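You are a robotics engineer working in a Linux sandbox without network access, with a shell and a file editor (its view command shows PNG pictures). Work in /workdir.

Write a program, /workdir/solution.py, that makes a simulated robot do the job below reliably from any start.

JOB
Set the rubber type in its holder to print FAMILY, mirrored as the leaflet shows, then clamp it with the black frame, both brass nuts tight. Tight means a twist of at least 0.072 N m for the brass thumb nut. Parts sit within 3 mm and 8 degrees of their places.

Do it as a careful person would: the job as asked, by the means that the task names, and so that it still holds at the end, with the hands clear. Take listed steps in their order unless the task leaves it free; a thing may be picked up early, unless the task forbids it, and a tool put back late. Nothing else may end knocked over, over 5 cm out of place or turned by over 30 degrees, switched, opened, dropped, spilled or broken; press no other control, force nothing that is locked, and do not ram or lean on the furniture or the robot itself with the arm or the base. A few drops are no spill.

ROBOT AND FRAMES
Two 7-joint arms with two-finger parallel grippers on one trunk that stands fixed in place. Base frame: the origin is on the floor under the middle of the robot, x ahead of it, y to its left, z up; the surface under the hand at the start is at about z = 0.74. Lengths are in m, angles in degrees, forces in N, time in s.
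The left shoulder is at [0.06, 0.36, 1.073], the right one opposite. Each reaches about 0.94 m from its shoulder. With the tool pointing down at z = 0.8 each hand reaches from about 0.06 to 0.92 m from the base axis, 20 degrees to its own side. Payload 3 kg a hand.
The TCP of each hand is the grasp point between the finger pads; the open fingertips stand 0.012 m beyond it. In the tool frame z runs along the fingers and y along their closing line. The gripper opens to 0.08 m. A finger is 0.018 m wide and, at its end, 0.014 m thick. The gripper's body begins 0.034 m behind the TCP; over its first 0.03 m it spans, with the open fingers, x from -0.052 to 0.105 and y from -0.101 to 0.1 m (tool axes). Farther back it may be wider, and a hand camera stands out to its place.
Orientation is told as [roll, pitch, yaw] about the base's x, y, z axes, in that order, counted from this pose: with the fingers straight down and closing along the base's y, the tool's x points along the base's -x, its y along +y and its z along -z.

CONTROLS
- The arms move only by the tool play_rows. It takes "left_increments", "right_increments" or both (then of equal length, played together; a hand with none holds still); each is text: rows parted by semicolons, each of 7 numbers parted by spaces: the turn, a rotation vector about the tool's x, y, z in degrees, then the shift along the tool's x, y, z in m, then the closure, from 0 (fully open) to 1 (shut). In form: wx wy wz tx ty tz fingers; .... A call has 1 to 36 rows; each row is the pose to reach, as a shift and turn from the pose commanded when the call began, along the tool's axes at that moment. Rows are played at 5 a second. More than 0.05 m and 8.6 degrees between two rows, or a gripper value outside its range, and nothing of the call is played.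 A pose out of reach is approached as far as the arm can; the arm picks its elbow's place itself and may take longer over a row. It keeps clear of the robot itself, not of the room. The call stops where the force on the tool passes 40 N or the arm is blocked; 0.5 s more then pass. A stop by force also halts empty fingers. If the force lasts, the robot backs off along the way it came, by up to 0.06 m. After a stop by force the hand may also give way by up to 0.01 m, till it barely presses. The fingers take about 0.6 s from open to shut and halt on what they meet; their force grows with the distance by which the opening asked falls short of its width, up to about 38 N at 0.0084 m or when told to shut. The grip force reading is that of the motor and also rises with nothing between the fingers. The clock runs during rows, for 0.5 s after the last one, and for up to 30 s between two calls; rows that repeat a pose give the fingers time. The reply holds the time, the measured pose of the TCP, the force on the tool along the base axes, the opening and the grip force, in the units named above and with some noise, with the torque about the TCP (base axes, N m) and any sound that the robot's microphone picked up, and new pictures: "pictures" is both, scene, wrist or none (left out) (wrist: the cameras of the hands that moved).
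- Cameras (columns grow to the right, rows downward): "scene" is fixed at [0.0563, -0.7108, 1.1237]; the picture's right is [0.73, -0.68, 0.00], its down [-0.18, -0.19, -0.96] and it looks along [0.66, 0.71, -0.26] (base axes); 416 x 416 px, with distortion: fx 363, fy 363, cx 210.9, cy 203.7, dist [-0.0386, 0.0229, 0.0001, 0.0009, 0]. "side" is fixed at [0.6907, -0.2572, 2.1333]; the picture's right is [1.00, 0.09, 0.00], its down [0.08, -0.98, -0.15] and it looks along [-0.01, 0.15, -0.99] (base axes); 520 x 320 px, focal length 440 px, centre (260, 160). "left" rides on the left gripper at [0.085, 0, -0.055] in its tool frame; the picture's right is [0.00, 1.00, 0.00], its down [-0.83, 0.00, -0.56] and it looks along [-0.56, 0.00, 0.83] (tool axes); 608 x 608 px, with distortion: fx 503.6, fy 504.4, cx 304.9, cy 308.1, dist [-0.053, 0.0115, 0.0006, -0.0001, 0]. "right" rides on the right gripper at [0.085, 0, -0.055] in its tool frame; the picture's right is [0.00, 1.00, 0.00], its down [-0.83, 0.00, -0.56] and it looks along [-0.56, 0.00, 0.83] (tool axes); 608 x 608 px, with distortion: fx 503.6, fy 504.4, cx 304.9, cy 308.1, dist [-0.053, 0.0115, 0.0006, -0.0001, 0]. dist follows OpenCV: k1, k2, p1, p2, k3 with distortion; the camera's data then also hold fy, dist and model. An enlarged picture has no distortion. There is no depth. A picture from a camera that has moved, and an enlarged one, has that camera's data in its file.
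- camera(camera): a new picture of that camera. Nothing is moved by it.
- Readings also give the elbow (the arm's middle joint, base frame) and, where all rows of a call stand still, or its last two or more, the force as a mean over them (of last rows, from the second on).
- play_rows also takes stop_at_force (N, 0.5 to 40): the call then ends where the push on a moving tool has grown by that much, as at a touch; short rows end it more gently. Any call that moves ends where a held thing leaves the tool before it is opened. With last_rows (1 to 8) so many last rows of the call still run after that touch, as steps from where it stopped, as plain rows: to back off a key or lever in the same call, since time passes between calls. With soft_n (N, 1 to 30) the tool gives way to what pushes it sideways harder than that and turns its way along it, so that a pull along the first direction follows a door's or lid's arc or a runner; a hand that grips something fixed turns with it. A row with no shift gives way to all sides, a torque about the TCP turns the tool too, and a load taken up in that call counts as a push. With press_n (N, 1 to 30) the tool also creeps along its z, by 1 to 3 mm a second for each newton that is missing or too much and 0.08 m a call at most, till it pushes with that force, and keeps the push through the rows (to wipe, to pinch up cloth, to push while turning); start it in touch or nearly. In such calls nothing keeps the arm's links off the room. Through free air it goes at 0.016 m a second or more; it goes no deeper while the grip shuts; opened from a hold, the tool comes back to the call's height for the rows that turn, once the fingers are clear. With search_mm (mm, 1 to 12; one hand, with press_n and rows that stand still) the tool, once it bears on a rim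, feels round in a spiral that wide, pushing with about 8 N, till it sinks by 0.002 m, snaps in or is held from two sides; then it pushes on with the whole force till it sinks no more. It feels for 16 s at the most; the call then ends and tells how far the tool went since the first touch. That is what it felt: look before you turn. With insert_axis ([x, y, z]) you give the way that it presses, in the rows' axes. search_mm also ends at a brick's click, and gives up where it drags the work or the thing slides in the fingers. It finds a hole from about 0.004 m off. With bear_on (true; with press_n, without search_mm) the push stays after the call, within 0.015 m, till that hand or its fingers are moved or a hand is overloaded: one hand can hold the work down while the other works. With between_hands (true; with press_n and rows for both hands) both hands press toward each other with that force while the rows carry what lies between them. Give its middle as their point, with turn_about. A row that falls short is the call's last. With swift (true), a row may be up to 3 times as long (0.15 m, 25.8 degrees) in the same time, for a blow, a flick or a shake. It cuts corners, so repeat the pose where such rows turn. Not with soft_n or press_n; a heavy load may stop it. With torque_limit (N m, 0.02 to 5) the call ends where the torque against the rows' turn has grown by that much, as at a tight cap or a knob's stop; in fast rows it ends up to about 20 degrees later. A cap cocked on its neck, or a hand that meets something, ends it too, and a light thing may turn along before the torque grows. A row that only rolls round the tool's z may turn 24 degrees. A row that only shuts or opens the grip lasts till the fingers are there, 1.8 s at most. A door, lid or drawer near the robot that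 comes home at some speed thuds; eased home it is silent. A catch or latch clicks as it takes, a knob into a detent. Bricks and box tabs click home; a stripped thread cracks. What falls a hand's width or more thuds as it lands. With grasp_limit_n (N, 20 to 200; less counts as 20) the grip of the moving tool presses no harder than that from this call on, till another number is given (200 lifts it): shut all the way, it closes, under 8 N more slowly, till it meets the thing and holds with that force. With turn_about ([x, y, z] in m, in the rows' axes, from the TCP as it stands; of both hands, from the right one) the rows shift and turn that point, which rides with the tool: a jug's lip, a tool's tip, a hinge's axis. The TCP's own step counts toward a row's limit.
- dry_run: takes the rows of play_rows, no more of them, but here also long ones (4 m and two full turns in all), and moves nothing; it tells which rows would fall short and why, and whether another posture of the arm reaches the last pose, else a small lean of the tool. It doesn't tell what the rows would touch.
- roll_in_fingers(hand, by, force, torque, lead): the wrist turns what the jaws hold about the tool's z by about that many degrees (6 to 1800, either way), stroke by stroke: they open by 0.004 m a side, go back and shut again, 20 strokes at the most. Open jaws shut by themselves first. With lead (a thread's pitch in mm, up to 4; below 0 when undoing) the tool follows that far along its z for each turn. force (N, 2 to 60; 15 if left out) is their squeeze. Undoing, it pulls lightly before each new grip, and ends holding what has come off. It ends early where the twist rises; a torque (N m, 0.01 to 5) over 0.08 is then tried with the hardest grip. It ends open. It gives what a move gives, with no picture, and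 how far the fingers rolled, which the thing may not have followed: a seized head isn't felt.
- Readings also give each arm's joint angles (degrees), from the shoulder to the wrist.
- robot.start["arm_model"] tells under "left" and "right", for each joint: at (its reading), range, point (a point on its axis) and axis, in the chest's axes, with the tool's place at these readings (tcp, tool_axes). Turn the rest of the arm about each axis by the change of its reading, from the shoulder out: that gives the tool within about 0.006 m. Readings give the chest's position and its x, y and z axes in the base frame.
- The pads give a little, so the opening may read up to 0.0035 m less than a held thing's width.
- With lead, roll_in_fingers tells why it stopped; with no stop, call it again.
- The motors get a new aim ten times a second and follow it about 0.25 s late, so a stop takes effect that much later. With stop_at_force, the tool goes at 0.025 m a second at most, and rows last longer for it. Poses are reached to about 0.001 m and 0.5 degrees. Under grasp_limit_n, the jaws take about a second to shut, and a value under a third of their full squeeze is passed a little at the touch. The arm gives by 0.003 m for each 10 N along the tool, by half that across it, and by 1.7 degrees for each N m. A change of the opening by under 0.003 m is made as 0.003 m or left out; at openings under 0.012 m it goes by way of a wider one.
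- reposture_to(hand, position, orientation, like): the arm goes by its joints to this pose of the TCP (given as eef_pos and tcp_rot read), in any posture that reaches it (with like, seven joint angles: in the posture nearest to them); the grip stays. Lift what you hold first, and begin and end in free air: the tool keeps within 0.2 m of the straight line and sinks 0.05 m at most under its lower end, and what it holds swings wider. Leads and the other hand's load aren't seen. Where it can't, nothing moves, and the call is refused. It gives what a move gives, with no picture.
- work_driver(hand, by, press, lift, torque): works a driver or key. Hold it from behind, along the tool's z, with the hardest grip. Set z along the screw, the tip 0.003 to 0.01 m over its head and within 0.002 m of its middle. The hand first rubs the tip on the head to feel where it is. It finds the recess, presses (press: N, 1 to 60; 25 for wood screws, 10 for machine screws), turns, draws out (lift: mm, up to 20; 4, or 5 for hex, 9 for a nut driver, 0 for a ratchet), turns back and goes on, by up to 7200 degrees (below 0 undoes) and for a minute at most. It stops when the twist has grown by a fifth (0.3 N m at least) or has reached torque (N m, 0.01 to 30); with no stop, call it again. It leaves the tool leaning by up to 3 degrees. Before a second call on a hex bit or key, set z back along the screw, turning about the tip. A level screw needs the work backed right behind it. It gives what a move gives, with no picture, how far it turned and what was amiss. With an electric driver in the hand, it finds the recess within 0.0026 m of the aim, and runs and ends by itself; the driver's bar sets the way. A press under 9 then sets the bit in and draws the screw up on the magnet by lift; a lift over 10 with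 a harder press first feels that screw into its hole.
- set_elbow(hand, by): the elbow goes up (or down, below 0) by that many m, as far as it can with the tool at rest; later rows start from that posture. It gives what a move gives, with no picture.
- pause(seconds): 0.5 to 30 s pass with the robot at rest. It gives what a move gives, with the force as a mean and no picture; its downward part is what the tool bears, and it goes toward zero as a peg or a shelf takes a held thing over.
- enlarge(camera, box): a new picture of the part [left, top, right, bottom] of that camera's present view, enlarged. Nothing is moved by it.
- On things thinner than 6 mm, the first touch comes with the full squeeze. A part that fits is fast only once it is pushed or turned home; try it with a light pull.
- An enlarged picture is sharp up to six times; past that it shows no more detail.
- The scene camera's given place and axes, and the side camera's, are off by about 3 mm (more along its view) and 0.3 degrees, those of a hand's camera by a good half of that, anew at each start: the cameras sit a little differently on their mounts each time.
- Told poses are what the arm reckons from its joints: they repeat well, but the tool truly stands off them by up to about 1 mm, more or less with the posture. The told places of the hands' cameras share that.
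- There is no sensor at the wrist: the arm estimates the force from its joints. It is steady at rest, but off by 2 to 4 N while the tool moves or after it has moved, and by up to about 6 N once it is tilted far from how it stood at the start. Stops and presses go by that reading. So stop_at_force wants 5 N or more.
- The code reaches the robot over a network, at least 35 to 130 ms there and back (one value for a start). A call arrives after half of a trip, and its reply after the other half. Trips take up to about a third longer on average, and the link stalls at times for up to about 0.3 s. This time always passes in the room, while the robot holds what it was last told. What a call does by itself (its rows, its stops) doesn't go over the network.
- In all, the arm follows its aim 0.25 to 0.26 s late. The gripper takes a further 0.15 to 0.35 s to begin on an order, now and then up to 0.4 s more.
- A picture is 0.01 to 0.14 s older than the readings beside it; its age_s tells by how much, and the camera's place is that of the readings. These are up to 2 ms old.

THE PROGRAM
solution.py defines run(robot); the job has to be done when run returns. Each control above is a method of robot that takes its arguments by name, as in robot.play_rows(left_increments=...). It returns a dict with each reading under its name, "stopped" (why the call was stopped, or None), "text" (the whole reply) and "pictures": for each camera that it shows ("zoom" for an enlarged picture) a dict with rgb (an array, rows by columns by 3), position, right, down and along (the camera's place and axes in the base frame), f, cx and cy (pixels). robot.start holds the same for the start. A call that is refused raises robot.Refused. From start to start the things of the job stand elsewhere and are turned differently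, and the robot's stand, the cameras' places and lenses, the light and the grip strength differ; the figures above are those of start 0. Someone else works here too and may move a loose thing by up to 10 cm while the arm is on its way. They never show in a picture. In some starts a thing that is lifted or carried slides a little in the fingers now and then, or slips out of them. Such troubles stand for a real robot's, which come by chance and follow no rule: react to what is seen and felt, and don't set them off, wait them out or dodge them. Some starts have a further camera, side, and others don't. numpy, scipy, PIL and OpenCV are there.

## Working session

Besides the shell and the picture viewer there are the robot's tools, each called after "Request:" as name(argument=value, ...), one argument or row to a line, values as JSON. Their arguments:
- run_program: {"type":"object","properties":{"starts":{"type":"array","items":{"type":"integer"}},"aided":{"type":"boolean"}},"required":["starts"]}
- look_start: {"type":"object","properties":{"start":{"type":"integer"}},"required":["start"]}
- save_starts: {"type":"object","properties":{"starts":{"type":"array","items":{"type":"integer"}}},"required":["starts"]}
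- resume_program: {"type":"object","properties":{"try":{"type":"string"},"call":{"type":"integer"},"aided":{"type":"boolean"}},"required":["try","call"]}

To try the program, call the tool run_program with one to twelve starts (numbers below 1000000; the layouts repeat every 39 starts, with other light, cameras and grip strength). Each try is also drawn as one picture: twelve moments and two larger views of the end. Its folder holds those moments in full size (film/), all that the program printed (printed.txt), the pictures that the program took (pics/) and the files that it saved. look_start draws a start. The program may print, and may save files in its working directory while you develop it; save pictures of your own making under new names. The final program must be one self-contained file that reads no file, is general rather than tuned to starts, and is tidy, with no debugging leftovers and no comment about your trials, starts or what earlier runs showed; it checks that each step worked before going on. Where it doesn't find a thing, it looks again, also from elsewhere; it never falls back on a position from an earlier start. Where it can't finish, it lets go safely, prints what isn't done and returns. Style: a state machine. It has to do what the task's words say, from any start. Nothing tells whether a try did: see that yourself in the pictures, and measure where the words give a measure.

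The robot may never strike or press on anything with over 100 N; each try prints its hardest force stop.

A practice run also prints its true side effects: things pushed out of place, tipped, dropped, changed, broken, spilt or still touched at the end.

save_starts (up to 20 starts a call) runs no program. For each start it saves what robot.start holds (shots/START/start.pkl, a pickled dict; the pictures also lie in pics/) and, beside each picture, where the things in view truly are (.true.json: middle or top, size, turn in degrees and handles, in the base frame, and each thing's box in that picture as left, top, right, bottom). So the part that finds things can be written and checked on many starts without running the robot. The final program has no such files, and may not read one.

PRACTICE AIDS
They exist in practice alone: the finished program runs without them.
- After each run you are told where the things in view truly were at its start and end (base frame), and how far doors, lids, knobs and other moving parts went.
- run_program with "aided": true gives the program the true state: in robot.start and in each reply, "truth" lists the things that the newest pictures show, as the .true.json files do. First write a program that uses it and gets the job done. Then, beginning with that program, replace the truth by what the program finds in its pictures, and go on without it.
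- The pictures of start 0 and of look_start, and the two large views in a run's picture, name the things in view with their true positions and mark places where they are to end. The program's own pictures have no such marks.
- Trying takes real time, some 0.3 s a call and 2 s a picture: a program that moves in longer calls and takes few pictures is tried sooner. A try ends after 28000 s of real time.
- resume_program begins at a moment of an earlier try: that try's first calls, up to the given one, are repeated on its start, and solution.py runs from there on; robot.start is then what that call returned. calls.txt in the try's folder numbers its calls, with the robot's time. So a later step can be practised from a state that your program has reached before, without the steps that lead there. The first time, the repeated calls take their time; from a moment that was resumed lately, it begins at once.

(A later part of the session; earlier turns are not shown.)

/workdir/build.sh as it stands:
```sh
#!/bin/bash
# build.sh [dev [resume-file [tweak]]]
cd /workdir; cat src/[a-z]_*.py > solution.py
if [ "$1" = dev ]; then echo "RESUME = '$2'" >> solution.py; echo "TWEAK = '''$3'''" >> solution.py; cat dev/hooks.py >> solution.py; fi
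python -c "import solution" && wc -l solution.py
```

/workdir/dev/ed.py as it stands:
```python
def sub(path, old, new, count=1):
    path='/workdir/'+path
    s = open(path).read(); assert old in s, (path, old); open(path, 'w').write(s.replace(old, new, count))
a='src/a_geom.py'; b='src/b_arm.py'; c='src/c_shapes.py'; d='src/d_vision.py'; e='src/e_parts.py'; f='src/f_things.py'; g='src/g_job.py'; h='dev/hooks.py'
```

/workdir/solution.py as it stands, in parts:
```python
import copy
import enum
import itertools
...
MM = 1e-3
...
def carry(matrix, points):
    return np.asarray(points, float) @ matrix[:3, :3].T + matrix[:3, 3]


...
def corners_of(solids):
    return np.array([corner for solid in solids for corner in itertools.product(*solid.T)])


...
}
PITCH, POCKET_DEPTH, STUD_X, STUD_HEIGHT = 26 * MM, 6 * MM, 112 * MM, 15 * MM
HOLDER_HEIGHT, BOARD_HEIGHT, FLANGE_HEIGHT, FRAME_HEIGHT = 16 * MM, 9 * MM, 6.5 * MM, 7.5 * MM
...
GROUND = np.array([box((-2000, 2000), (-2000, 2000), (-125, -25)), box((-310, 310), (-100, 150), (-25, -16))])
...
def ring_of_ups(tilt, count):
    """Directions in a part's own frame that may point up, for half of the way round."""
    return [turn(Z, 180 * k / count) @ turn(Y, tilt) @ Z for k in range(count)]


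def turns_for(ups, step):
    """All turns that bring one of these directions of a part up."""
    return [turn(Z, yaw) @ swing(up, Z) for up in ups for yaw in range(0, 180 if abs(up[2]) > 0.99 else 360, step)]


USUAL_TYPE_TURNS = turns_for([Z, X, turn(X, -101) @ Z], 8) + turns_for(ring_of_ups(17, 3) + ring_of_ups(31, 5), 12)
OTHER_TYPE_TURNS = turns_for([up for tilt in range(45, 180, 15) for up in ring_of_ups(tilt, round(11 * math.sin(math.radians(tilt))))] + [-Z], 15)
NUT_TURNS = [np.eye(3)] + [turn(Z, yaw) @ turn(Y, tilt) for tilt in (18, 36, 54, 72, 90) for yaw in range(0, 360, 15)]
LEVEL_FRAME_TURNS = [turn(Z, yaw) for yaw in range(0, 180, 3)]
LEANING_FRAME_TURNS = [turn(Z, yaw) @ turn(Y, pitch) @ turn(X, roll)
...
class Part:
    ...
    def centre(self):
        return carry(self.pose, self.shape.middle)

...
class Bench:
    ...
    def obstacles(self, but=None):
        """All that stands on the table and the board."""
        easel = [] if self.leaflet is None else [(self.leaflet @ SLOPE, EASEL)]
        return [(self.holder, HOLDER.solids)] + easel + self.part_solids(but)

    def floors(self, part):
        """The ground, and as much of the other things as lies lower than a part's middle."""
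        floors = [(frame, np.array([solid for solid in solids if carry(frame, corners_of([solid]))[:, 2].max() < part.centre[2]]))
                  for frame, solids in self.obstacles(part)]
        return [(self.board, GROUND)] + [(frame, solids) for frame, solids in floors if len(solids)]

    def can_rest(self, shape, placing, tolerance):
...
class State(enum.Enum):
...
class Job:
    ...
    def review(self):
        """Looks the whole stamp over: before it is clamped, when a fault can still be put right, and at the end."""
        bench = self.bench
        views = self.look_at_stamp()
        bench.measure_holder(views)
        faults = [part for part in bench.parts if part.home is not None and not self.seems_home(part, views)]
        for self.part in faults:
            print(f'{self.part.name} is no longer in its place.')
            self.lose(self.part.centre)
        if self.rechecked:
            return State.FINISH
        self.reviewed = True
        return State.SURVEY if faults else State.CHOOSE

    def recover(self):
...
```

```bash
cd /workdir; sed -n '726p;967p;1217p' solution.py; cd dev; cat > etidy.py <<'E'
from ed import *
sub(a, 'import copy\n', '''"""Sets the rubber type FAMILY in its holder, lays the frame over it and tightens both thumb nuts.

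Things are found by fitting the edges of their shapes to pictures of the hands' cameras.
The state machine is the class Job at the end.
"""
import copy
''')
sub(c, 'PITCH, POCKET_DEPTH, STUD_X, STUD_HEIGHT = 26 * MM, 6 * MM, 112 * MM, 15 * MM', 'PITCH, POCKET_DEPTH, STUD_X = 26 * MM, 6 * MM, 112 * MM')
sub(e, '''OTHER_TYPE_TURNS = turns_for([up for tilt in range(45, 180, 15) for up in ring_of_ups(tilt, round(11 * math.sin(math.radians(tilt))))] + [-Z], 15)
''', '''OTHER_TYPE_TURNS = turns_for([up for tilt in range(45, 180, 15)
                              for up in ring_of_ups(tilt, round(11 * math.sin(math.radians(tilt))))] + [-Z], 15)
''')
sub(f, '''        floors = [(frame, np.array([solid for solid in solids if carry(frame, corners_of([solid]))[:, 2].max() < part.centre[2]]))
                  for frame, solids in self.obstacles(part)]
        return [(self.board, GROUND)] + [(frame, solids) for frame, solids in floors if len(solids)]
''', '''        floors = [(self.board, GROUND)]
        for frame, solids in self.obstacles(part):
            low = [solid for solid in solids if carry(frame, corners_of([solid]))[:, 2].max() < part.centre[2]]
            if low:
                floors.append((frame, np.array(low)))
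        return floors
''')
sub(g, '''        self.reviewed = True
        return State.SURVEY if faults''', '''        self.reviewed = True
        self.troubles += bool(faults)
        return State.SURVEY if faults''')
sub(g, '''        """Looks the whole stamp over: before it is clamped, when a fault can still be put right, and at the end."""''',
'''        """Looks the whole stamp over: after a part went astray, before it is clamped, and at the end."""''')
E
python3 etidy.py; cd ..; ./build.sh; awk 'length>130{print FILENAME": "FNR": "$0}' solution.py; tail -5 solution.py; cp solution.py dev/final_a.py
```

```text
OTHER_TYPE_TURNS = turns_for([up for tilt in range(45, 180, 15) for up in ring_of_ups(tilt, round(11 * math.sin(math.radians(tilt))))] + [-Z], 15)
        return max((found for found in fits if credible(shape, found[0], 4.5 * MM)), key=lambda found: found[1], default=(None, 0))
                place = np.array([self.board[0, 3] - back, self.board[1, 3] / 2 + aside, 0]) - axes @ carry(hold, part.shape.middle)
1779 solution.py
solution.py: 973:         return max((found for found in fits if credible(shape, found[0], 4.5 * MM)), key=lambda found: found[1], default=(None, 0))
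solution.py: 1226:                 place = np.array([self.board[0, 3] - back, self.board[1, 3] / 2 + aside, 0]) - axes @ carry(hold, part.shape.middle)
        self.park()


def run(robot):
    Job(robot).run()
```

Request:
run_program(
  starts=[134,121,127,140,146,152,159,165,171,178,184,191],
)

```text
start 134: the program ran to its end; ended at 871 s after 280 calls; force stops 0; side effects: none; picture: runs/042_start134/film.png
truly, at the start (base frame, m): rubber type f middle [0.688, 0.135, 0.765], turned -3.0 degrees; rubber type a middle [0.652, -0.348, 0.765], turned -15.0 degrees; rubber type m middle [0.584, 0.108, 0.765], turned 122.0 degrees; rubber type i middle [0.62, -0.289, 0.765], turned 26.0 degrees; rubber type l middle [0.759, 0.234, 0.765], turned -105.0 degrees; rubber type y middle [0.689, -0.236, 0.765], turned 80.0 degrees; black clamp frame middle [0.715, -0.034, 0.753], turned 101.0 degrees; brass thumb nut middle [0.63, 0.13, 0.754], turned -90.0 degrees; brass thumb nut middle [0.56, -0.257, 0.754], turned 90.0 degrees; metal type holder middle [0.615, -0.07, 0.764], turned -90.0 degrees; rubber type board middle [0.64, -0.07, 0.748], turned -90.0 degrees; word stamp leaflet middle [0.902, -0.095, 0.873], turned -91.0 degrees
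truly, at the end (base frame, m): rubber type f middle [0.615, -0.135, 0.774], turned -90.0 degrees; rubber type a middle [0.615, -0.109, 0.774], turned -90.0 degrees; rubber type m middle [0.615, -0.083, 0.774], turned -90.0 degrees; rubber type i middle [0.615, -0.058, 0.774], turned 90.0 degrees; rubber type l middle [0.615, -0.031, 0.774], turned -90.0 degrees; rubber type y middle [0.615, -0.005, 0.774], turned -90.0 degrees; black clamp frame middle [0.615, -0.07, 0.769], turned 90.0 degrees; brass thumb nut middle [0.614, -0.183, 0.778], turned 164.0 degrees; brass thumb nut middle [0.615, 0.041, 0.778], turned -72.0 degrees; red foam heart middle [0.587, -0.639, 0.754], turned -90.0 degrees; foam sticker o middle [0.59, -0.705, 0.754], turned -90.0 degrees; foam sticker f middle [0.59, -0.573, 0.754], turned -90.0 degrees; foam sticker c middle [0.668, -0.639, 0.754], turned -90.0 degrees; foam sticker n middle [0.668, -0.705, 0.754], turned -90.0 degrees; foam sticker p middle [0.668, -0.573, 0.754], turned -90.0 degrees; foam sticker u middle [0.746, -0.639, 0.754], turned -90.0 degrees
F is in its place.
LIFT: stopped in row 5 (right hand): the held thing left the tool; the commanded pose is now the measured one
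BRING: stopped in row 6 (right hand): the held thing left the tool; the commanded pose is now the measured one
A is in its place.
M is in its place.
I is in its place.
L is in its place.
Y is in its place.
frame is in its place.
nut is in its place.
nut is in its place.
nut is in its place.
The type is set and clamped.

start 121: the program ran to its end; ended at 1007 s after 352 calls; force stops 1, the hardest at 40 N; side effects: none; picture: runs/042_start121/film.png
truly, at the start (base frame, m): rubber type f middle [0.733, 0.084, 0.765], turned 46.0 degrees; rubber type a middle [0.676, -0.364, 0.765], turned 105.0 degrees; rubber type m middle [0.762, 0.22, 0.754], turned 180.0 degrees; rubber type i middle [0.8, -0.338, 0.751], turned -31.0 degrees; rubber type l middle [0.708, 0.186, 0.765], turned -20.0 degrees; rubber type y middle [0.699, -0.278, 0.765], turned -54.0 degrees; black clamp frame middle [0.72, -0.12, 0.753], turned -90.0 degrees; brass thumb nut middle [0.786, -0.051, 0.745], turned -150.0 degrees; brass thumb nut middle [0.531, -0.202, 0.754], turned 51.0 degrees; metal type holder middle [0.615, -0.12, 0.764], turned -90.0 degrees; rubber type board middle [0.64, -0.12, 0.748], turned -90.0 degrees
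truly, at the end (base frame, m): rubber type f middle [0.615, -0.185, 0.774], turned -90.0 degrees; rubber type a middle [0.614, -0.16, 0.774], turned -90.0 degrees; rubber type m middle [0.615, -0.134, 0.774], turned -90.0 degrees; rubber type i middle [0.615, -0.108, 0.774], turned -90.0 degrees; rubber type l middle [0.615, -0.082, 0.774], turned -90.0 degrees; rubber type y middle [0.615, -0.056, 0.774], turned -90.0 degrees; black clamp frame middle [0.615, -0.12, 0.769], turned -90.0 degrees; brass thumb nut middle [0.614, -0.233, 0.778], turned -170.0 degrees; brass thumb nut middle [0.615, -0.009, 0.778], turned -10.0 degrees; foam sticker f middle [0.59, -0.623, 0.754], turned -90.0 degrees; red foam heart middle [0.587, -0.689, 0.754], turned -90.0 degrees; foam sticker p middle [0.668, -0.623, 0.754], turned -90.0 degrees; foam sticker c middle [0.668, -0.689, 0.754], turned -90.0 degrees; foam sticker o middle [0.59, -0.755, 0.754], turned -90.0 degrees; foam sticker n middle [0.668, -0.755, 0.754], turned -90.0 degrees; foam sticker r middle [0.746, -0.623, 0.754], turned -90.0 degrees
F is in its place.
A is in its place.
SET_DOWN: stopped in row 3 (right hand): the held thing left the tool; the commanded pose is now the measured one
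M is in its place.
I is in its place.
L is in its place.
Y is in its place.
frame is in its place.
nut is in its place.
nut is in its place.
nut is in its place.
The type is set and clamped.

start 127: the program ran to its end; ended at 805 s after 241 calls; force stops 0; side effects: none; picture: runs/042_start127/film.png
truly, at the start (base frame, m): rubber type f middle [0.838, 0.092, 0.756], turned -101.0 degrees; rubber type a middle [0.631, -0.181, 0.765], turned -71.0 degrees; rubber type m middle [0.712, 0.358, 0.76], turned -173.0 degrees; rubber type i middle [0.666, -0.135, 0.765], turned -85.0 degrees; rubber type l middle [0.616, 0.244, 0.765], turned 152.0 degrees; rubber type y middle [0.754, -0.162, 0.765], turned 142.0 degrees; black clamp frame middle [0.77, 0.03, 0.753], turned -90.0 degrees; brass thumb nut middle [0.752, 0.212, 0.754], turned 140.0 degrees; brass thumb nut middle [0.765, -0.241, 0.754], turned -19.0 degrees; metal type holder middle [0.665, 0.03, 0.764], turned -90.0 degrees; rubber type board middle [0.69, 0.03, 0.748], turned -90.0 degrees; foam sticker f middle [0.64, -0.473, 0.754], turned -90.0 degrees
truly, at the end (base frame, m): rubber type f middle [0.665, -0.035, 0.774], turned -90.0 degrees; rubber type a middle [0.665, -0.009, 0.774], turned -90.0 degrees; rubber type m middle [0.665, 0.017, 0.774], turned -90.0 degrees; rubber type i middle [0.664, 0.043, 0.774], turned -90.0 degrees; rubber type l middle [0.664, 0.069, 0.774], turned -90.0 degrees; rubber type y middle [0.664, 0.095, 0.774], turned -90.0 degrees; black clamp frame middle [0.665, 0.03, 0.769], turned -89.0 degrees; brass thumb nut middle [0.664, 0.142, 0.778], turned -150.0 degrees; brass thumb nut middle [0.665, -0.082, 0.778], turned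 -147.0 degrees; foam sticker o middle [0.64, -0.605, 0.754], turned -90.0 degrees; red foam heart middle [0.637, -0.539, 0.754], turned -90.0 degrees; foam sticker n middle [0.718, -0.605, 0.754], turned -90.0 degrees; foam sticker c middle [0.718, -0.539, 0.754], turned -90.0 degrees; foam sticker f middle [0.64, -0.473, 0.754], turned -90.0 degrees; foam sticker p middle [0.718, -0.473, 0.754], turned -90.0 degrees; blue foam flower middle [0.796, -0.605, 0.755], turned -90.0 degrees
F is in its place.
A is in its place.
M is in its place.
I is in its place.
L is in its place.
Y is in its place.
frame is in its place.
nut is in its place.
nut is in its place.
nut is in its place.
The type is set and clamped.

start 140: the program ran to its end; ended at 940 s after 321 calls; force stops 0; side effects: none; picture: runs/042_start140/film.png
truly, at the start (base frame, m): rubber type f middle [0.726, 0.195, 0.765], turned -33.0 degrees; rubber type a middle [0.627, -0.349, 0.76], turned -27.0 degrees; rubber type m middle [0.563, 0.178, 0.765], turned -88.0 degrees; rubber type i middle [0.796, -0.21, 0.751], turned 12.0 degrees; rubber type l middle [0.581, 0.272, 0.765], turned -169.0 degrees; rubber type y middle [0.698, -0.195, 0.765], turned -102.0 degrees; black clamp frame middle [0.744, -0.007, 0.753], turned 75.0 degrees; brass thumb nut middle [0.625, 0.166, 0.754], turned 151.0 degrees; brass thumb nut middle [0.583, -0.243, 0.754], turned 104.0 degrees; metal type holder middle [0.615, -0.02, 0.764], turned -90.0 degrees; rubber type board middle [0.64, -0.02, 0.748], turned -90.0 degrees; word stamp leaflet middle [0.915, -0.012, 0.873], turned -91.0 degrees; foam sticker p middle [0.668, -0.523, 0.754], turned -90.0 degrees; foam sticker f middle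 [0.59, -0.523, 0.754], turned -90.0 degrees
truly, at the end (base frame, m): rubber type f middle [0.614, -0.086, 0.774], turned -90.0 degrees; rubber type a middle [0.615, -0.06, 0.774], turned -90.0 degrees; rubber type m middle [0.615, -0.034, 0.774], turned -90.0 degrees; rubber type i middle [0.614, -0.008, 0.774], turned 90.0 degrees; rubber type l middle [0.615, 0.018, 0.774], turned -90.0 degrees; rubber type y middle [0.614, 0.044, 0.774], turned -90.0 degrees; black clamp frame middle [0.614, -0.021, 0.769], turned 90.0 degrees; brass thumb nut middle [0.614, -0.133, 0.778], turned 4.0 degrees; brass thumb nut middle [0.614, 0.091, 0.778], turned -34.0 degrees; foam sticker o middle [0.59, -0.655, 0.754], turned -90.0 degrees; red foam heart middle [0.587, -0.589, 0.754], turned -90.0 degrees; foam sticker n middle [0.668, -0.655, 0.754], turned -90.0 degrees; foam sticker c middle [0.668, -0.589, 0.754], turned -90.0 degrees; foam sticker f middle [0.59, -0.523, 0.754], turned -90.0 degrees; foam sticker p middle [0.668, -0.523, 0.754], turned -90.0 degrees; blue foam flower middle [0.746, -0.655, 0.755], turned -90.0 degrees
F is in its place.
A is in its place.
M is in its place.
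I is in its place.
L is in its place.
Y is in its place.
frame is in its place.
nut is in its place.
nut is in its place.
nut is in its place.
The type is set and clamped.

start 146: the program ran to its end; ended at 1174 s after 439 calls; force stops 0; side effects: none; picture: runs/042_start146/film.png
truly, at the start (base frame, m): rubber type f middle [0.78, 0.147, 0.761], turned 111.0 degrees; rubber type a middle [0.68, -0.247, 0.765], turned 54.0 degrees; rubber type m middle [0.579, 0.376, 0.751], turned -75.0 degrees; rubber type i middle [0.794, -0.033, 0.751], turned -136.0 degrees; rubber type l middle [0.553, 0.014, 0.765], turned 22.0 degrees; rubber type y middle [0.647, -0.135, 0.765], turned 144.0 degrees; black clamp frame middle [0.72, 0.03, 0.753], turned -90.0 degrees; brass thumb nut middle [0.667, 0.201, 0.754], turned -9.0 degrees; brass thumb nut middle [0.768, -0.293, 0.745], turned 124.0 degrees; metal type holder middle [0.615, 0.03, 0.764], turned -90.0 degrees; rubber type board middle [0.64, 0.03, 0.748], turned -90.0 degrees; foam sticker f middle [0.59, -0.473, 0.754], turned -90.0 degrees; foam sticker p middle [0.668, -0.473, 0.754], turned -90.0 degrees; word stamp leaflet middle [0.918, 0.095, 0.873], turned -90.0 degrees; foam sticker r middle [0.746, -0.473, 0.754], turned -90.0 degrees; red foam heart middle [0.587, -0.539, 0.754], turned -90.0 degrees
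truly, at the end (base frame, m): rubber type f middle [0.615, -0.035, 0.774], turned -90.0 degrees; rubber type a middle [0.615, -0.009, 0.774], turned -90.0 degrees; rubber type m middle [0.615, 0.016, 0.774], turned -90.0 degrees; rubber type i middle [0.615, 0.043, 0.774], turned 90.0 degrees; rubber type l middle [0.615, 0.069, 0.774], turned -90.0 degrees; rubber type y middle [0.615, 0.094, 0.774], turned -90.0 degrees; black clamp frame middle [0.615, 0.029, 0.769], turned -90.0 degrees; brass thumb nut middle [0.615, 0.142, 0.778], turned 66.0 degrees; brass thumb nut middle [0.615, -0.082, 0.778], turned -5.0 degrees; foam sticker o middle [0.59, -0.605, 0.754], turned -90.0 degrees; foam sticker n middle [0.668, -0.605, 0.754], turned -90.0 degrees; red foam heart middle [0.587, -0.539, 0.754], turned -90.0 degrees; foam sticker c middle [0.668, -0.539, 0.754], turned -90.0 degrees; foam sticker f middle [0.59, -0.473, 0.754], turned -90.0 degrees; blue foam flower middle [0.746, -0.605, 0.755], turned -90.0 degrees; foam sticker p middle [0.668, -0.473, 0.754], turned -90.0 degrees
SET_DOWN: stopped in row 4 (left hand): the held thing left the tool; the commanded pose is now the measured one
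LIFT: stopped in row 4 (left hand): the held thing left the tool; the commanded pose is now the measured one
SEAT: stopped in row 3 (left hand): the held thing left the tool; the commanded pose is now the measured one
F is in its place.
BRING: stopped in row 8 (right hand): the held thing left the tool; the commanded pose is now the measured one
A is in its place.
M is in its place.
I is in its place.
L is in its place.
Y is in its place.
frame is in its place.
nut is in its place.
nut is in its place.
nut is in its place.
The type is set and clamped.

start 152: the program ran to its end; ended at 977 s after 336 calls; force stops 0; side effects: none; picture: runs/042_start152/film.png
truly, at the start (base frame, m): rubber type f middle [0.844, -0.089, 0.751], turned -38.0 degrees; rubber type a middle [0.619, -0.289, 0.765], turned 116.0 degrees; rubber type m middle [0.627, 0.067, 0.765], turned 162.0 degrees; rubber type i middle [0.705, -0.293, 0.765], turned -177.0 degrees; rubber type l middle [0.65, 0.166, 0.765], turned -112.0 degrees; rubber type y middle [0.838, -0.297, 0.756], turned -179.0 degrees; black clamp frame middle [0.77, -0.12, 0.753], turned -90.0 degrees; brass thumb nut middle [0.834, -0.131, 0.745], turned -1.0 degrees; brass thumb nut middle [0.588, -0.144, 0.754], turned 179.0 degrees; metal type holder middle [0.665, -0.12, 0.764], turned -90.0 degrees; rubber type board middle [0.69, -0.12, 0.748], turned -90.0 degrees; word stamp leaflet middle [0.973, -0.129, 0.873], turned -90.0 degrees
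truly, at the end (base frame, m): rubber type f middle [0.665, -0.185, 0.774], turned -90.0 degrees; rubber type a middle [0.665, -0.159, 0.774], turned -90.0 degrees; rubber type m middle [0.665, -0.133, 0.774], turned -90.0 degrees; rubber type i middle [0.665, -0.107, 0.774], turned 90.0 degrees; rubber type l middle [0.665, -0.082, 0.774], turned -90.0 degrees; rubber type y middle [0.665, -0.055, 0.774], turned -90.0 degrees; black clamp frame middle [0.665, -0.12, 0.769], turned -90.0 degrees; brass thumb nut middle [0.665, -0.008, 0.778], turned -39.0 degrees; brass thumb nut middle [0.664, -0.232, 0.778], turned -22.0 degrees; foam sticker f middle [0.64, -0.623, 0.754], turned -90.0 degrees; red foam heart middle [0.637, -0.689, 0.754], turned -90.0 degrees; foam sticker o middle [0.64, -0.755, 0.754], turned -90.0 degrees; foam sticker p middle [0.718, -0.623, 0.754], turned -90.0 degrees; foam sticker c middle [0.718, -0.689, 0.754], turned -90.0 degrees; foam sticker n middle [0.718, -0.755, 0.754], turned -90.0 degrees; foam sticker r middle [0.796, -0.623, 0.754], turned -90.0 degrees
F is in its place.
A is in its place.
LIFT: stopped in row 5 (right hand): the held thing left the tool; the commanded pose is now the measured one
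M is in its place.
I is in its place.
BRING: stopped in row 5 (right hand): the held thing left the tool; the commanded pose is now the measured one
L is in its place.
Y is in its place.
frame is in its place.
nut is in its place.
nut is in its place.
nut is in its place.
The type is set and clamped.

start 159: the program ran to its end; ended at 891 s after 309 calls; force stops 0; side effects: none; picture: runs/042_start159/film.png
truly, at the start (base frame, m): rubber type f middle [0.787, 0.107, 0.756], turned 26.0 degrees; rubber type a middle [0.541, -0.282, 0.765], turned -179.0 degrees; rubber type m middle [0.697, 0.215, 0.751], turned 85.0 degrees; rubber type i middle [0.787, -0.224, 0.751], turned -144.0 degrees; rubber type l middle [0.598, 0.178, 0.765], turned -96.0 degrees; rubber type y middle [0.705, -0.34, 0.765], turned -111.0 degrees; black clamp frame middle [0.72, -0.12, 0.753], turned -90.0 degrees; brass thumb nut middle [0.748, 0.031, 0.754], turned -99.0 degrees; brass thumb nut middle [0.776, -0.395, 0.75], turned 87.0 degrees; metal type holder middle [0.615, -0.12, 0.764], turned -90.0 degrees; rubber type board middle [0.64, -0.12, 0.748], turned -90.0 degrees
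truly, at the end (base frame, m): rubber type f middle [0.615, -0.186, 0.774], turned -90.0 degrees; rubber type a middle [0.615, -0.16, 0.774], turned -90.0 degrees; rubber type m middle [0.615, -0.133, 0.774], turned -90.0 degrees; rubber type i middle [0.615, -0.108, 0.774], turned 90.0 degrees; rubber type l middle [0.615, -0.082, 0.774], turned -90.0 degrees; rubber type y middle [0.615, -0.056, 0.774], turned -90.0 degrees; black clamp frame middle [0.614, -0.12, 0.769], turned -90.0 degrees; brass thumb nut middle [0.614, -0.233, 0.778], turned -81.0 degrees; brass thumb nut middle [0.615, -0.009, 0.778], turned -51.0 degrees; foam sticker f middle [0.59, -0.623, 0.754], turned -90.0 degrees; red foam heart middle [0.587, -0.689, 0.754], turned -90.0 degrees; foam sticker p middle [0.668, -0.623, 0.754], turned -90.0 degrees; foam sticker c middle [0.668, -0.689, 0.754], turned -90.0 degrees; foam sticker o middle [0.59, -0.755, 0.754], turned -90.0 degrees; foam sticker n middle [0.668, -0.755, 0.754], turned -90.0 degrees; foam sticker r middle [0.746, -0.623, 0.754], turned -90.0 degrees
F is in its place.
A is in its place.
M is in its place.
I is in its place.
L is in its place.
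Y is in its place.
frame is in its place.
nut is in its place.
nut is in its place.
nut is in its place.
The type is set and clamped.

start 165: the program ran to its end; ended at 937 s after 301 calls; force stops 0; side effects: none; picture: runs/042_start165/film.png
truly, at the start (base frame, m): rubber type f middle [0.779, 0.118, 0.761], turned 54.0 degrees; rubber type a middle [0.749, -0.252, 0.765], turned 141.0 degrees; rubber type m middle [0.621, 0.223, 0.765], turned -10.0 degrees; rubber type i middle [0.65, -0.237, 0.765], turned 9.0 degrees; rubber type l middle [0.572, 0.245, 0.765], turned 66.0 degrees; rubber type y middle [0.695, -0.183, 0.765], turned 7.0 degrees; black clamp frame middle [0.757, -0.071, 0.753], turned -90.0 degrees; brass thumb nut middle [0.754, 0.162, 0.754], turned 96.0 degrees; brass thumb nut middle [0.778, -0.347, 0.745], turned 112.0 degrees; metal type holder middle [0.615, -0.02, 0.764], turned -90.0 degrees; rubber type board middle [0.64, -0.02, 0.748], turned -90.0 degrees; word stamp leaflet middle [0.915, -0.02, 0.873], turned -90.0 degrees; foam sticker f middle [0.59, -0.523, 0.754], turned -90.0 degrees
truly, at the end (base frame, m): rubber type f middle [0.615, -0.085, 0.774], turned -90.0 degrees; rubber type a middle [0.615, -0.059, 0.774], turned -90.0 degrees; rubber type m middle [0.615, -0.034, 0.774], turned -90.0 degrees; rubber type i middle [0.614, -0.007, 0.774], turned 90.0 degrees; rubber type l middle [0.615, 0.019, 0.774], turned -90.0 degrees; rubber type y middle [0.614, 0.044, 0.774], turned -90.0 degrees; black clamp frame middle [0.614, -0.02, 0.769], turned 90.0 degrees; brass thumb nut middle [0.614, 0.092, 0.778], turned 52.0 degrees; brass thumb nut middle [0.615, -0.132, 0.778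], turned 2.0 degrees; foam sticker o middle [0.59, -0.655, 0.754], turned -90.0 degrees; red foam heart middle [0.587, -0.589, 0.754], turned -90.0 degrees; foam sticker n middle [0.668, -0.655, 0.754], turned -90.0 degrees; foam sticker c middle [0.668, -0.589, 0.754], turned -90.0 degrees; foam sticker f middle [0.59, -0.523, 0.754], turned -90.0 degrees; foam sticker p middle [0.668, -0.523, 0.754], turned -90.0 degrees; blue foam flower middle [0.746, -0.655, 0.755], turned -90.0 degrees
F is in its place.
A is in its place.
M is in its place.
I is in its place.
L is in its place.
Y is in its place.
frame is in its place.
nut is in its place.
nut is in its place.
nut is in its place.
The type is set and clamped.

start 171: the program ran to its end; ended at 849 s after 290 calls; force stops 0; side effects: none; picture: runs/042_start171/film.png
truly, at the start (base frame, m): rubber type f middle [0.785, -0.102, 0.76], turned -99.0 degrees; rubber type a middle [0.671, -0.347, 0.76], turned 165.0 degrees; rubber type m middle [0.57, 0.299, 0.762], turned 40.0 degrees; rubber type i middle [0.778, -0.236, 0.761], turned -42.0 degrees; rubber type l middle [0.63, 0.245, 0.765], turned 29.0 degrees; rubber type y middle [0.784, 0.005, 0.76], turned -132.0 degrees; black clamp frame middle [0.72, -0.02, 0.753], turned -90.0 degrees; brass thumb nut middle [0.652, 0.178, 0.754], turned -98.0 degrees; brass thumb nut middle [0.539, -0.252, 0.754], turned 83.0 degrees; metal type holder middle [0.615, -0.02, 0.764], turned -90.0 degrees; rubber type board middle [0.64, -0.02, 0.748], turned -90.0 degrees; foam sticker f middle [0.59, -0.523, 0.754], turned -90.0 degrees; foam sticker p middle [0.668, -0.523, 0.754], turned -90.0 degrees
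truly, at the end (base frame, m): rubber type f middle [0.614, -0.085, 0.774], turned -90.0 degrees; rubber type a middle [0.614, -0.059, 0.774], turned -90.0 degrees; rubber type m middle [0.614, -0.032, 0.774], turned -90.0 degrees; rubber type i middle [0.614, -0.007, 0.774], turned -90.0 degrees; rubber type l middle [0.614, 0.019, 0.774], turned -90.0 degrees; rubber type y middle [0.613, 0.045, 0.774], turned -90.0 degrees; black clamp frame middle [0.614, -0.02, 0.769], turned -90.0 degrees; brass thumb nut middle [0.614, -0.132, 0.778], turned 41.0 degrees; brass thumb nut middle [0.614, 0.092, 0.778], turned -70.0 degrees; foam sticker o middle [0.59, -0.655, 0.754], turned -90.0 degrees; red foam heart middle [0.587, -0.589, 0.754], turned -90.0 degrees; foam sticker n middle [0.668, -0.655, 0.754], turned -90.0 degrees; foam sticker c middle [0.668, -0.589, 0.754], turned -90.0 degrees; foam sticker f middle [0.59, -0.523, 0.754], turned -90.0 degrees; foam sticker p middle [0.668, -0.523, 0.754], turned -90.0 degrees; blue foam flower middle [0.746, -0.655, 0.755], turned -90.0 degrees
F is in its place.
A is in its place.
M is in its place.
I is in its place.
L is in its place.
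Y is in its place.
frame is in its place.
nut is in its place.
nut is in its place.
nut is in its place.
The type is set and clamped.

start 178: the program ran to its end; ended at 891 s after 273 calls; force stops 0; side effects: none; picture: runs/042_start178/film.png
truly, at the start (base frame, m): rubber type f middle [0.805, 0.207, 0.765], turned 92.0 degrees; rubber type a middle [0.736, -0.269, 0.765], turned 104.0 degrees; rubber type m middle [0.713, 0.264, 0.765], turned 97.0 degrees; rubber type i middle [0.827, -0.237, 0.765], turned -119.0 degrees; rubber type l middle [0.644, 0.227, 0.765], turned -173.0 degrees; rubber type y middle [0.815, -0.184, 0.765], turned 74.0 degrees; black clamp frame middle [0.82, -0.02, 0.753], turned -90.0 degrees; brass thumb nut middle [0.857, 0.154, 0.754], turned 142.0 degrees; brass thumb nut middle [0.651, -0.073, 0.754], turned 64.0 degrees; metal type holder middle [0.715, -0.02, 0.764], turned -90.0 degrees; rubber type board middle [0.74, -0.02, 0.748], turned -90.0 degrees; foam sticker f middle [0.69, -0.523, 0.754], turned -90.0 degrees; foam sticker p middle [0.768, -0.523, 0.754], turned -90.0 degrees
truly, at the end (base frame, m): rubber type f middle [0.714, -0.083, 0.774], turned -90.0 degrees; rubber type a middle [0.713, -0.058, 0.774], turned -90.0 degrees; rubber type m middle [0.713, -0.031, 0.774], turned -90.0 degrees; rubber type i middle [0.713, -0.006, 0.774], turned -90.0 degrees; rubber type l middle [0.714, 0.02, 0.774], turned -90.0 degrees; rubber type y middle [0.713, 0.046, 0.774], turned -90.0 degrees; black clamp frame middle [0.714, -0.018, 0.769], turned -90.0 degrees; brass thumb nut middle [0.714, 0.093, 0.778], turned -134.0 degrees; brass thumb nut middle [0.714, -0.131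, 0.778], turned -94.0 degrees; foam sticker o middle [0.69, -0.655, 0.754], turned -90.0 degrees; red foam heart middle [0.687, -0.589, 0.754], turned -90.0 degrees; foam sticker f middle [0.69, -0.523, 0.754], turned -90.0 degrees; foam sticker n middle [0.768, -0.655, 0.754], turned -90.0 degrees; foam sticker c middle [0.768, -0.589, 0.754], turned -90.0 degrees; foam sticker p middle [0.768, -0.523, 0.754], turned -90.0 degrees; blue foam flower middle [0.846, -0.655, 0.755], turned -90.0 degrees
F is in its place.
A is in its place.
M is in its place.
I is in its place.
L is in its place.
Y is in its place.
frame is in its place.
nut is in its place.
nut is in its place.
nut is in its place.
The type is set and clamped.

start 184: the program ran to its end; ended at 927 s after 300 calls; force stops 0; side effects: none; picture: runs/042_start184/film.png
truly, at the start (base frame, m): rubber type f middle [0.731, 0.148, 0.765], turned 16.0 degrees; rubber type a middle [0.591, -0.245, 0.765], turned 52.0 degrees; rubber type m middle [0.546, -0.034, 0.765], turned -104.0 degrees; rubber type i middle [0.695, -0.296, 0.765], turned -172.0 degrees; rubber type l middle [0.776, 0.207, 0.761], turned -59.0 degrees; rubber type y middle [0.783, -0.271, 0.76], turned 69.0 degrees; black clamp frame middle [0.72, -0.07, 0.753], turned -90.0 degrees; brass thumb nut middle [0.791, -0.006, 0.745], turned -110.0 degrees; brass thumb nut middle [0.577, -0.317, 0.754], turned -30.0 degrees; metal type holder middle [0.615, -0.07, 0.764], turned -90.0 degrees; rubber type board middle [0.64, -0.07, 0.748], turned -90.0 degrees
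truly, at the end (base frame, m): rubber type f middle [0.615, -0.136, 0.774], turned -90.0 degrees; rubber type a middle [0.615, -0.109, 0.774], turned -90.0 degrees; rubber type m middle [0.615, -0.084, 0.774], turned -90.0 degrees; rubber type i middle [0.615, -0.058, 0.774], turned 90.0 degrees; rubber type l middle [0.614, -0.031, 0.774], turned -90.0 degrees; rubber type y middle [0.614, -0.006, 0.774], turned -90.0 degrees; black clamp frame middle [0.614, -0.071, 0.769], turned -90.0 degrees; brass thumb nut middle [0.614, 0.041, 0.778], turned 139.0 degrees; brass thumb nut middle [0.614, -0.183, 0.778], turned 177.0 degrees; red foam heart middle [0.587, -0.639, 0.754], turned -90.0 degrees; foam sticker o middle [0.59, -0.705, 0.754], turned -90.0 degrees; foam sticker f middle [0.59, -0.573, 0.754], turned -90.0 degrees; foam sticker c middle [0.668, -0.639, 0.754], turned -90.0 degrees; foam sticker n middle [0.668, -0.705, 0.754], turned -90.0 degrees; foam sticker p middle [0.668, -0.573, 0.754], turned -90.0 degrees; foam sticker u middle [0.746, -0.639, 0.754], turned -90.0 degrees
F is in its place.
A is in its place.
M is in its place.
I is in its place.
L is in its place.
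Y is in its place.
frame is in its place.
nut is in its place.
nut is in its place.
nut is in its place.
The type is set and clamped.

start 191: the program ran to its end; ended at 916 s after 294 calls; force stops 0; side effects: none; picture: runs/042_start191/film.png
truly, at the start (base frame, m): rubber type f middle [0.844, -0.089, 0.751], turned -38.0 degrees; rubber type a middle [0.619, -0.289, 0.765], turned 116.0 degrees; rubber type m middle [0.627, 0.067, 0.765], turned 162.0 degrees; rubber type i middle [0.705, -0.293, 0.765], turned -177.0 degrees; rubber type l middle [0.65, 0.166, 0.765], turned -112.0 degrees; rubber type y middle [0.838, -0.297, 0.756], turned -179.0 degrees; black clamp frame middle [0.77, -0.12, 0.753], turned -90.0 degrees; brass thumb nut middle [0.834, -0.131, 0.745], turned -1.0 degrees; brass thumb nut middle [0.588, -0.144, 0.754], turned 179.0 degrees; metal type holder middle [0.665, -0.12, 0.764], turned -90.0 degrees; rubber type board middle [0.69, -0.12, 0.748], turned -90.0 degrees
truly, at the end (base frame, m): rubber type f middle [0.664, -0.185, 0.774], turned -90.0 degrees; rubber type a middle [0.664, -0.159, 0.774], turned -90.0 degrees; rubber type m middle [0.664, -0.133, 0.774], turned -90.0 degrees; rubber type i middle [0.664, -0.108, 0.774], turned -90.0 degrees; rubber type l middle [0.665, -0.082, 0.774], turned -90.0 degrees; rubber type y middle [0.664, -0.056, 0.774], turned -91.0 degrees; black clamp frame middle [0.664, -0.121, 0.769], turned -90.0 degrees; brass thumb nut middle [0.664, -0.009, 0.778], turned -144.0 degrees; brass thumb nut middle [0.664, -0.233, 0.778], turned -40.0 degrees; foam sticker f middle [0.64, -0.623, 0.754], turned -90.0 degrees; red foam heart middle [0.637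, -0.689, 0.754], turned -90.0 degrees; foam sticker o middle [0.64, -0.755, 0.754], turned -90.0 degrees; foam sticker p middle [0.718, -0.623, 0.754], turned -90.0 degrees; foam sticker c middle [0.718, -0.689, 0.754], turned -90.0 degrees; foam sticker n middle [0.718, -0.755, 0.754], turned -90.0 degrees; foam sticker r middle [0.796, -0.623, 0.754], turned -90.0 degrees
F is in its place.
A is in its place.
M is in its place.
I is in its place.
BRING: stopped in row 10 (right hand): the held thing left the tool; the commanded pose is now the measured one
L is in its place.
Y is in its place.
frame is in its place.
nut is in its place.
nut is in its place.
nut is in its place.
The type is set and clamped.
```

```bash
cd /workdir; cmp solution.py dev/final_a.py && echo "same file as tried"; grep -c "practice hooks" solution.py; ls runs/042_start121; grep -i -n "stop\|force" runs/042_start121/calls.txt | head; for d in runs/042_*; do echo "$d slips $(grep -c 'left the tool' $d/printed.txt) $(tail -1 $d/printed.txt)"; done
```

```text
same file as tried
0
calls.txt
film
film.png
pics
printed.txt
solution.py
runs/042_start121 slips 1 The type is set and clamped.
runs/042_start127 slips 0 The type is set and clamped.
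runs/042_start134 slips 2 The type is set and clamped.
runs/042_start140 slips 0 The type is set and clamped.
runs/042_start146 slips 4 The type is set and clamped.
runs/042_start152 slips 2 The type is set and clamped.
runs/042_start159 slips 0 The type is set and clamped.
runs/042_start165 slips 0 The type is set and clamped.
runs/042_start171 slips 0 The type is set and clamped.
runs/042_start178 slips 0 The type is set and clamped.
runs/042_start184 slips 0 The type is set and clamped.
runs/042_start191 slips 1 The type is set and clamped.
```

View /workdir/runs/042_start121/film.png

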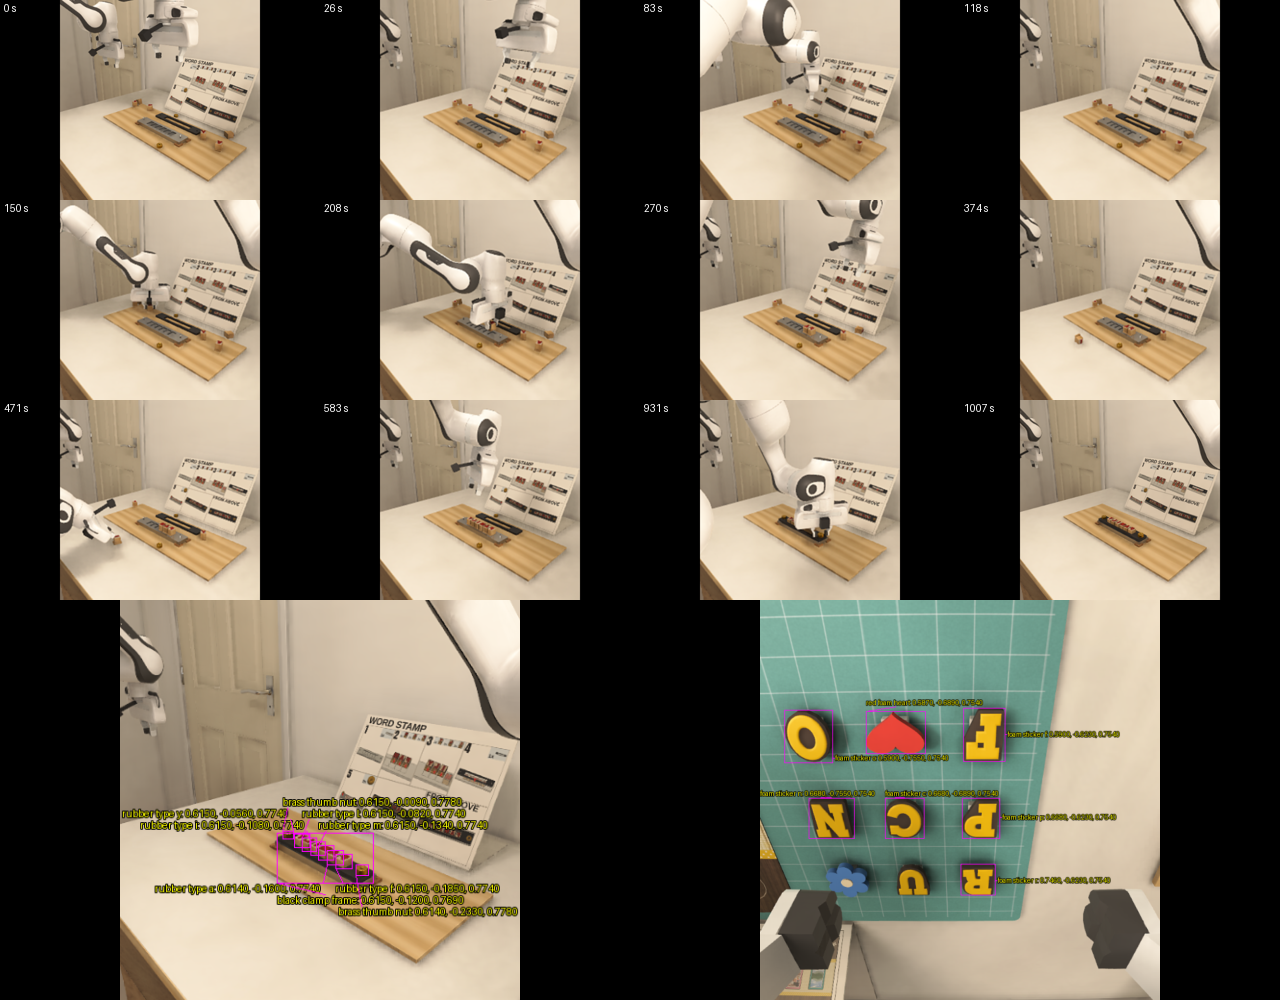

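```bash
cd /workdir && cmp solution.py dev/final_a.py && echo same && python3 -m py_compile solution.py && echo compiles && wc -l solution.py && grep -nE "open\(|pickle|truth|imwrite|np\.save|np\.load" solution.py | head; ls runs | tail -14
```

```text
same
compiles
1779 solution.py
040_start80
041_start80
042_start121
042_start127
042_start134
042_start140
042_start146
042_start152
042_start159
042_start165
042_start171
042_start178
042_start184
042_start191
```

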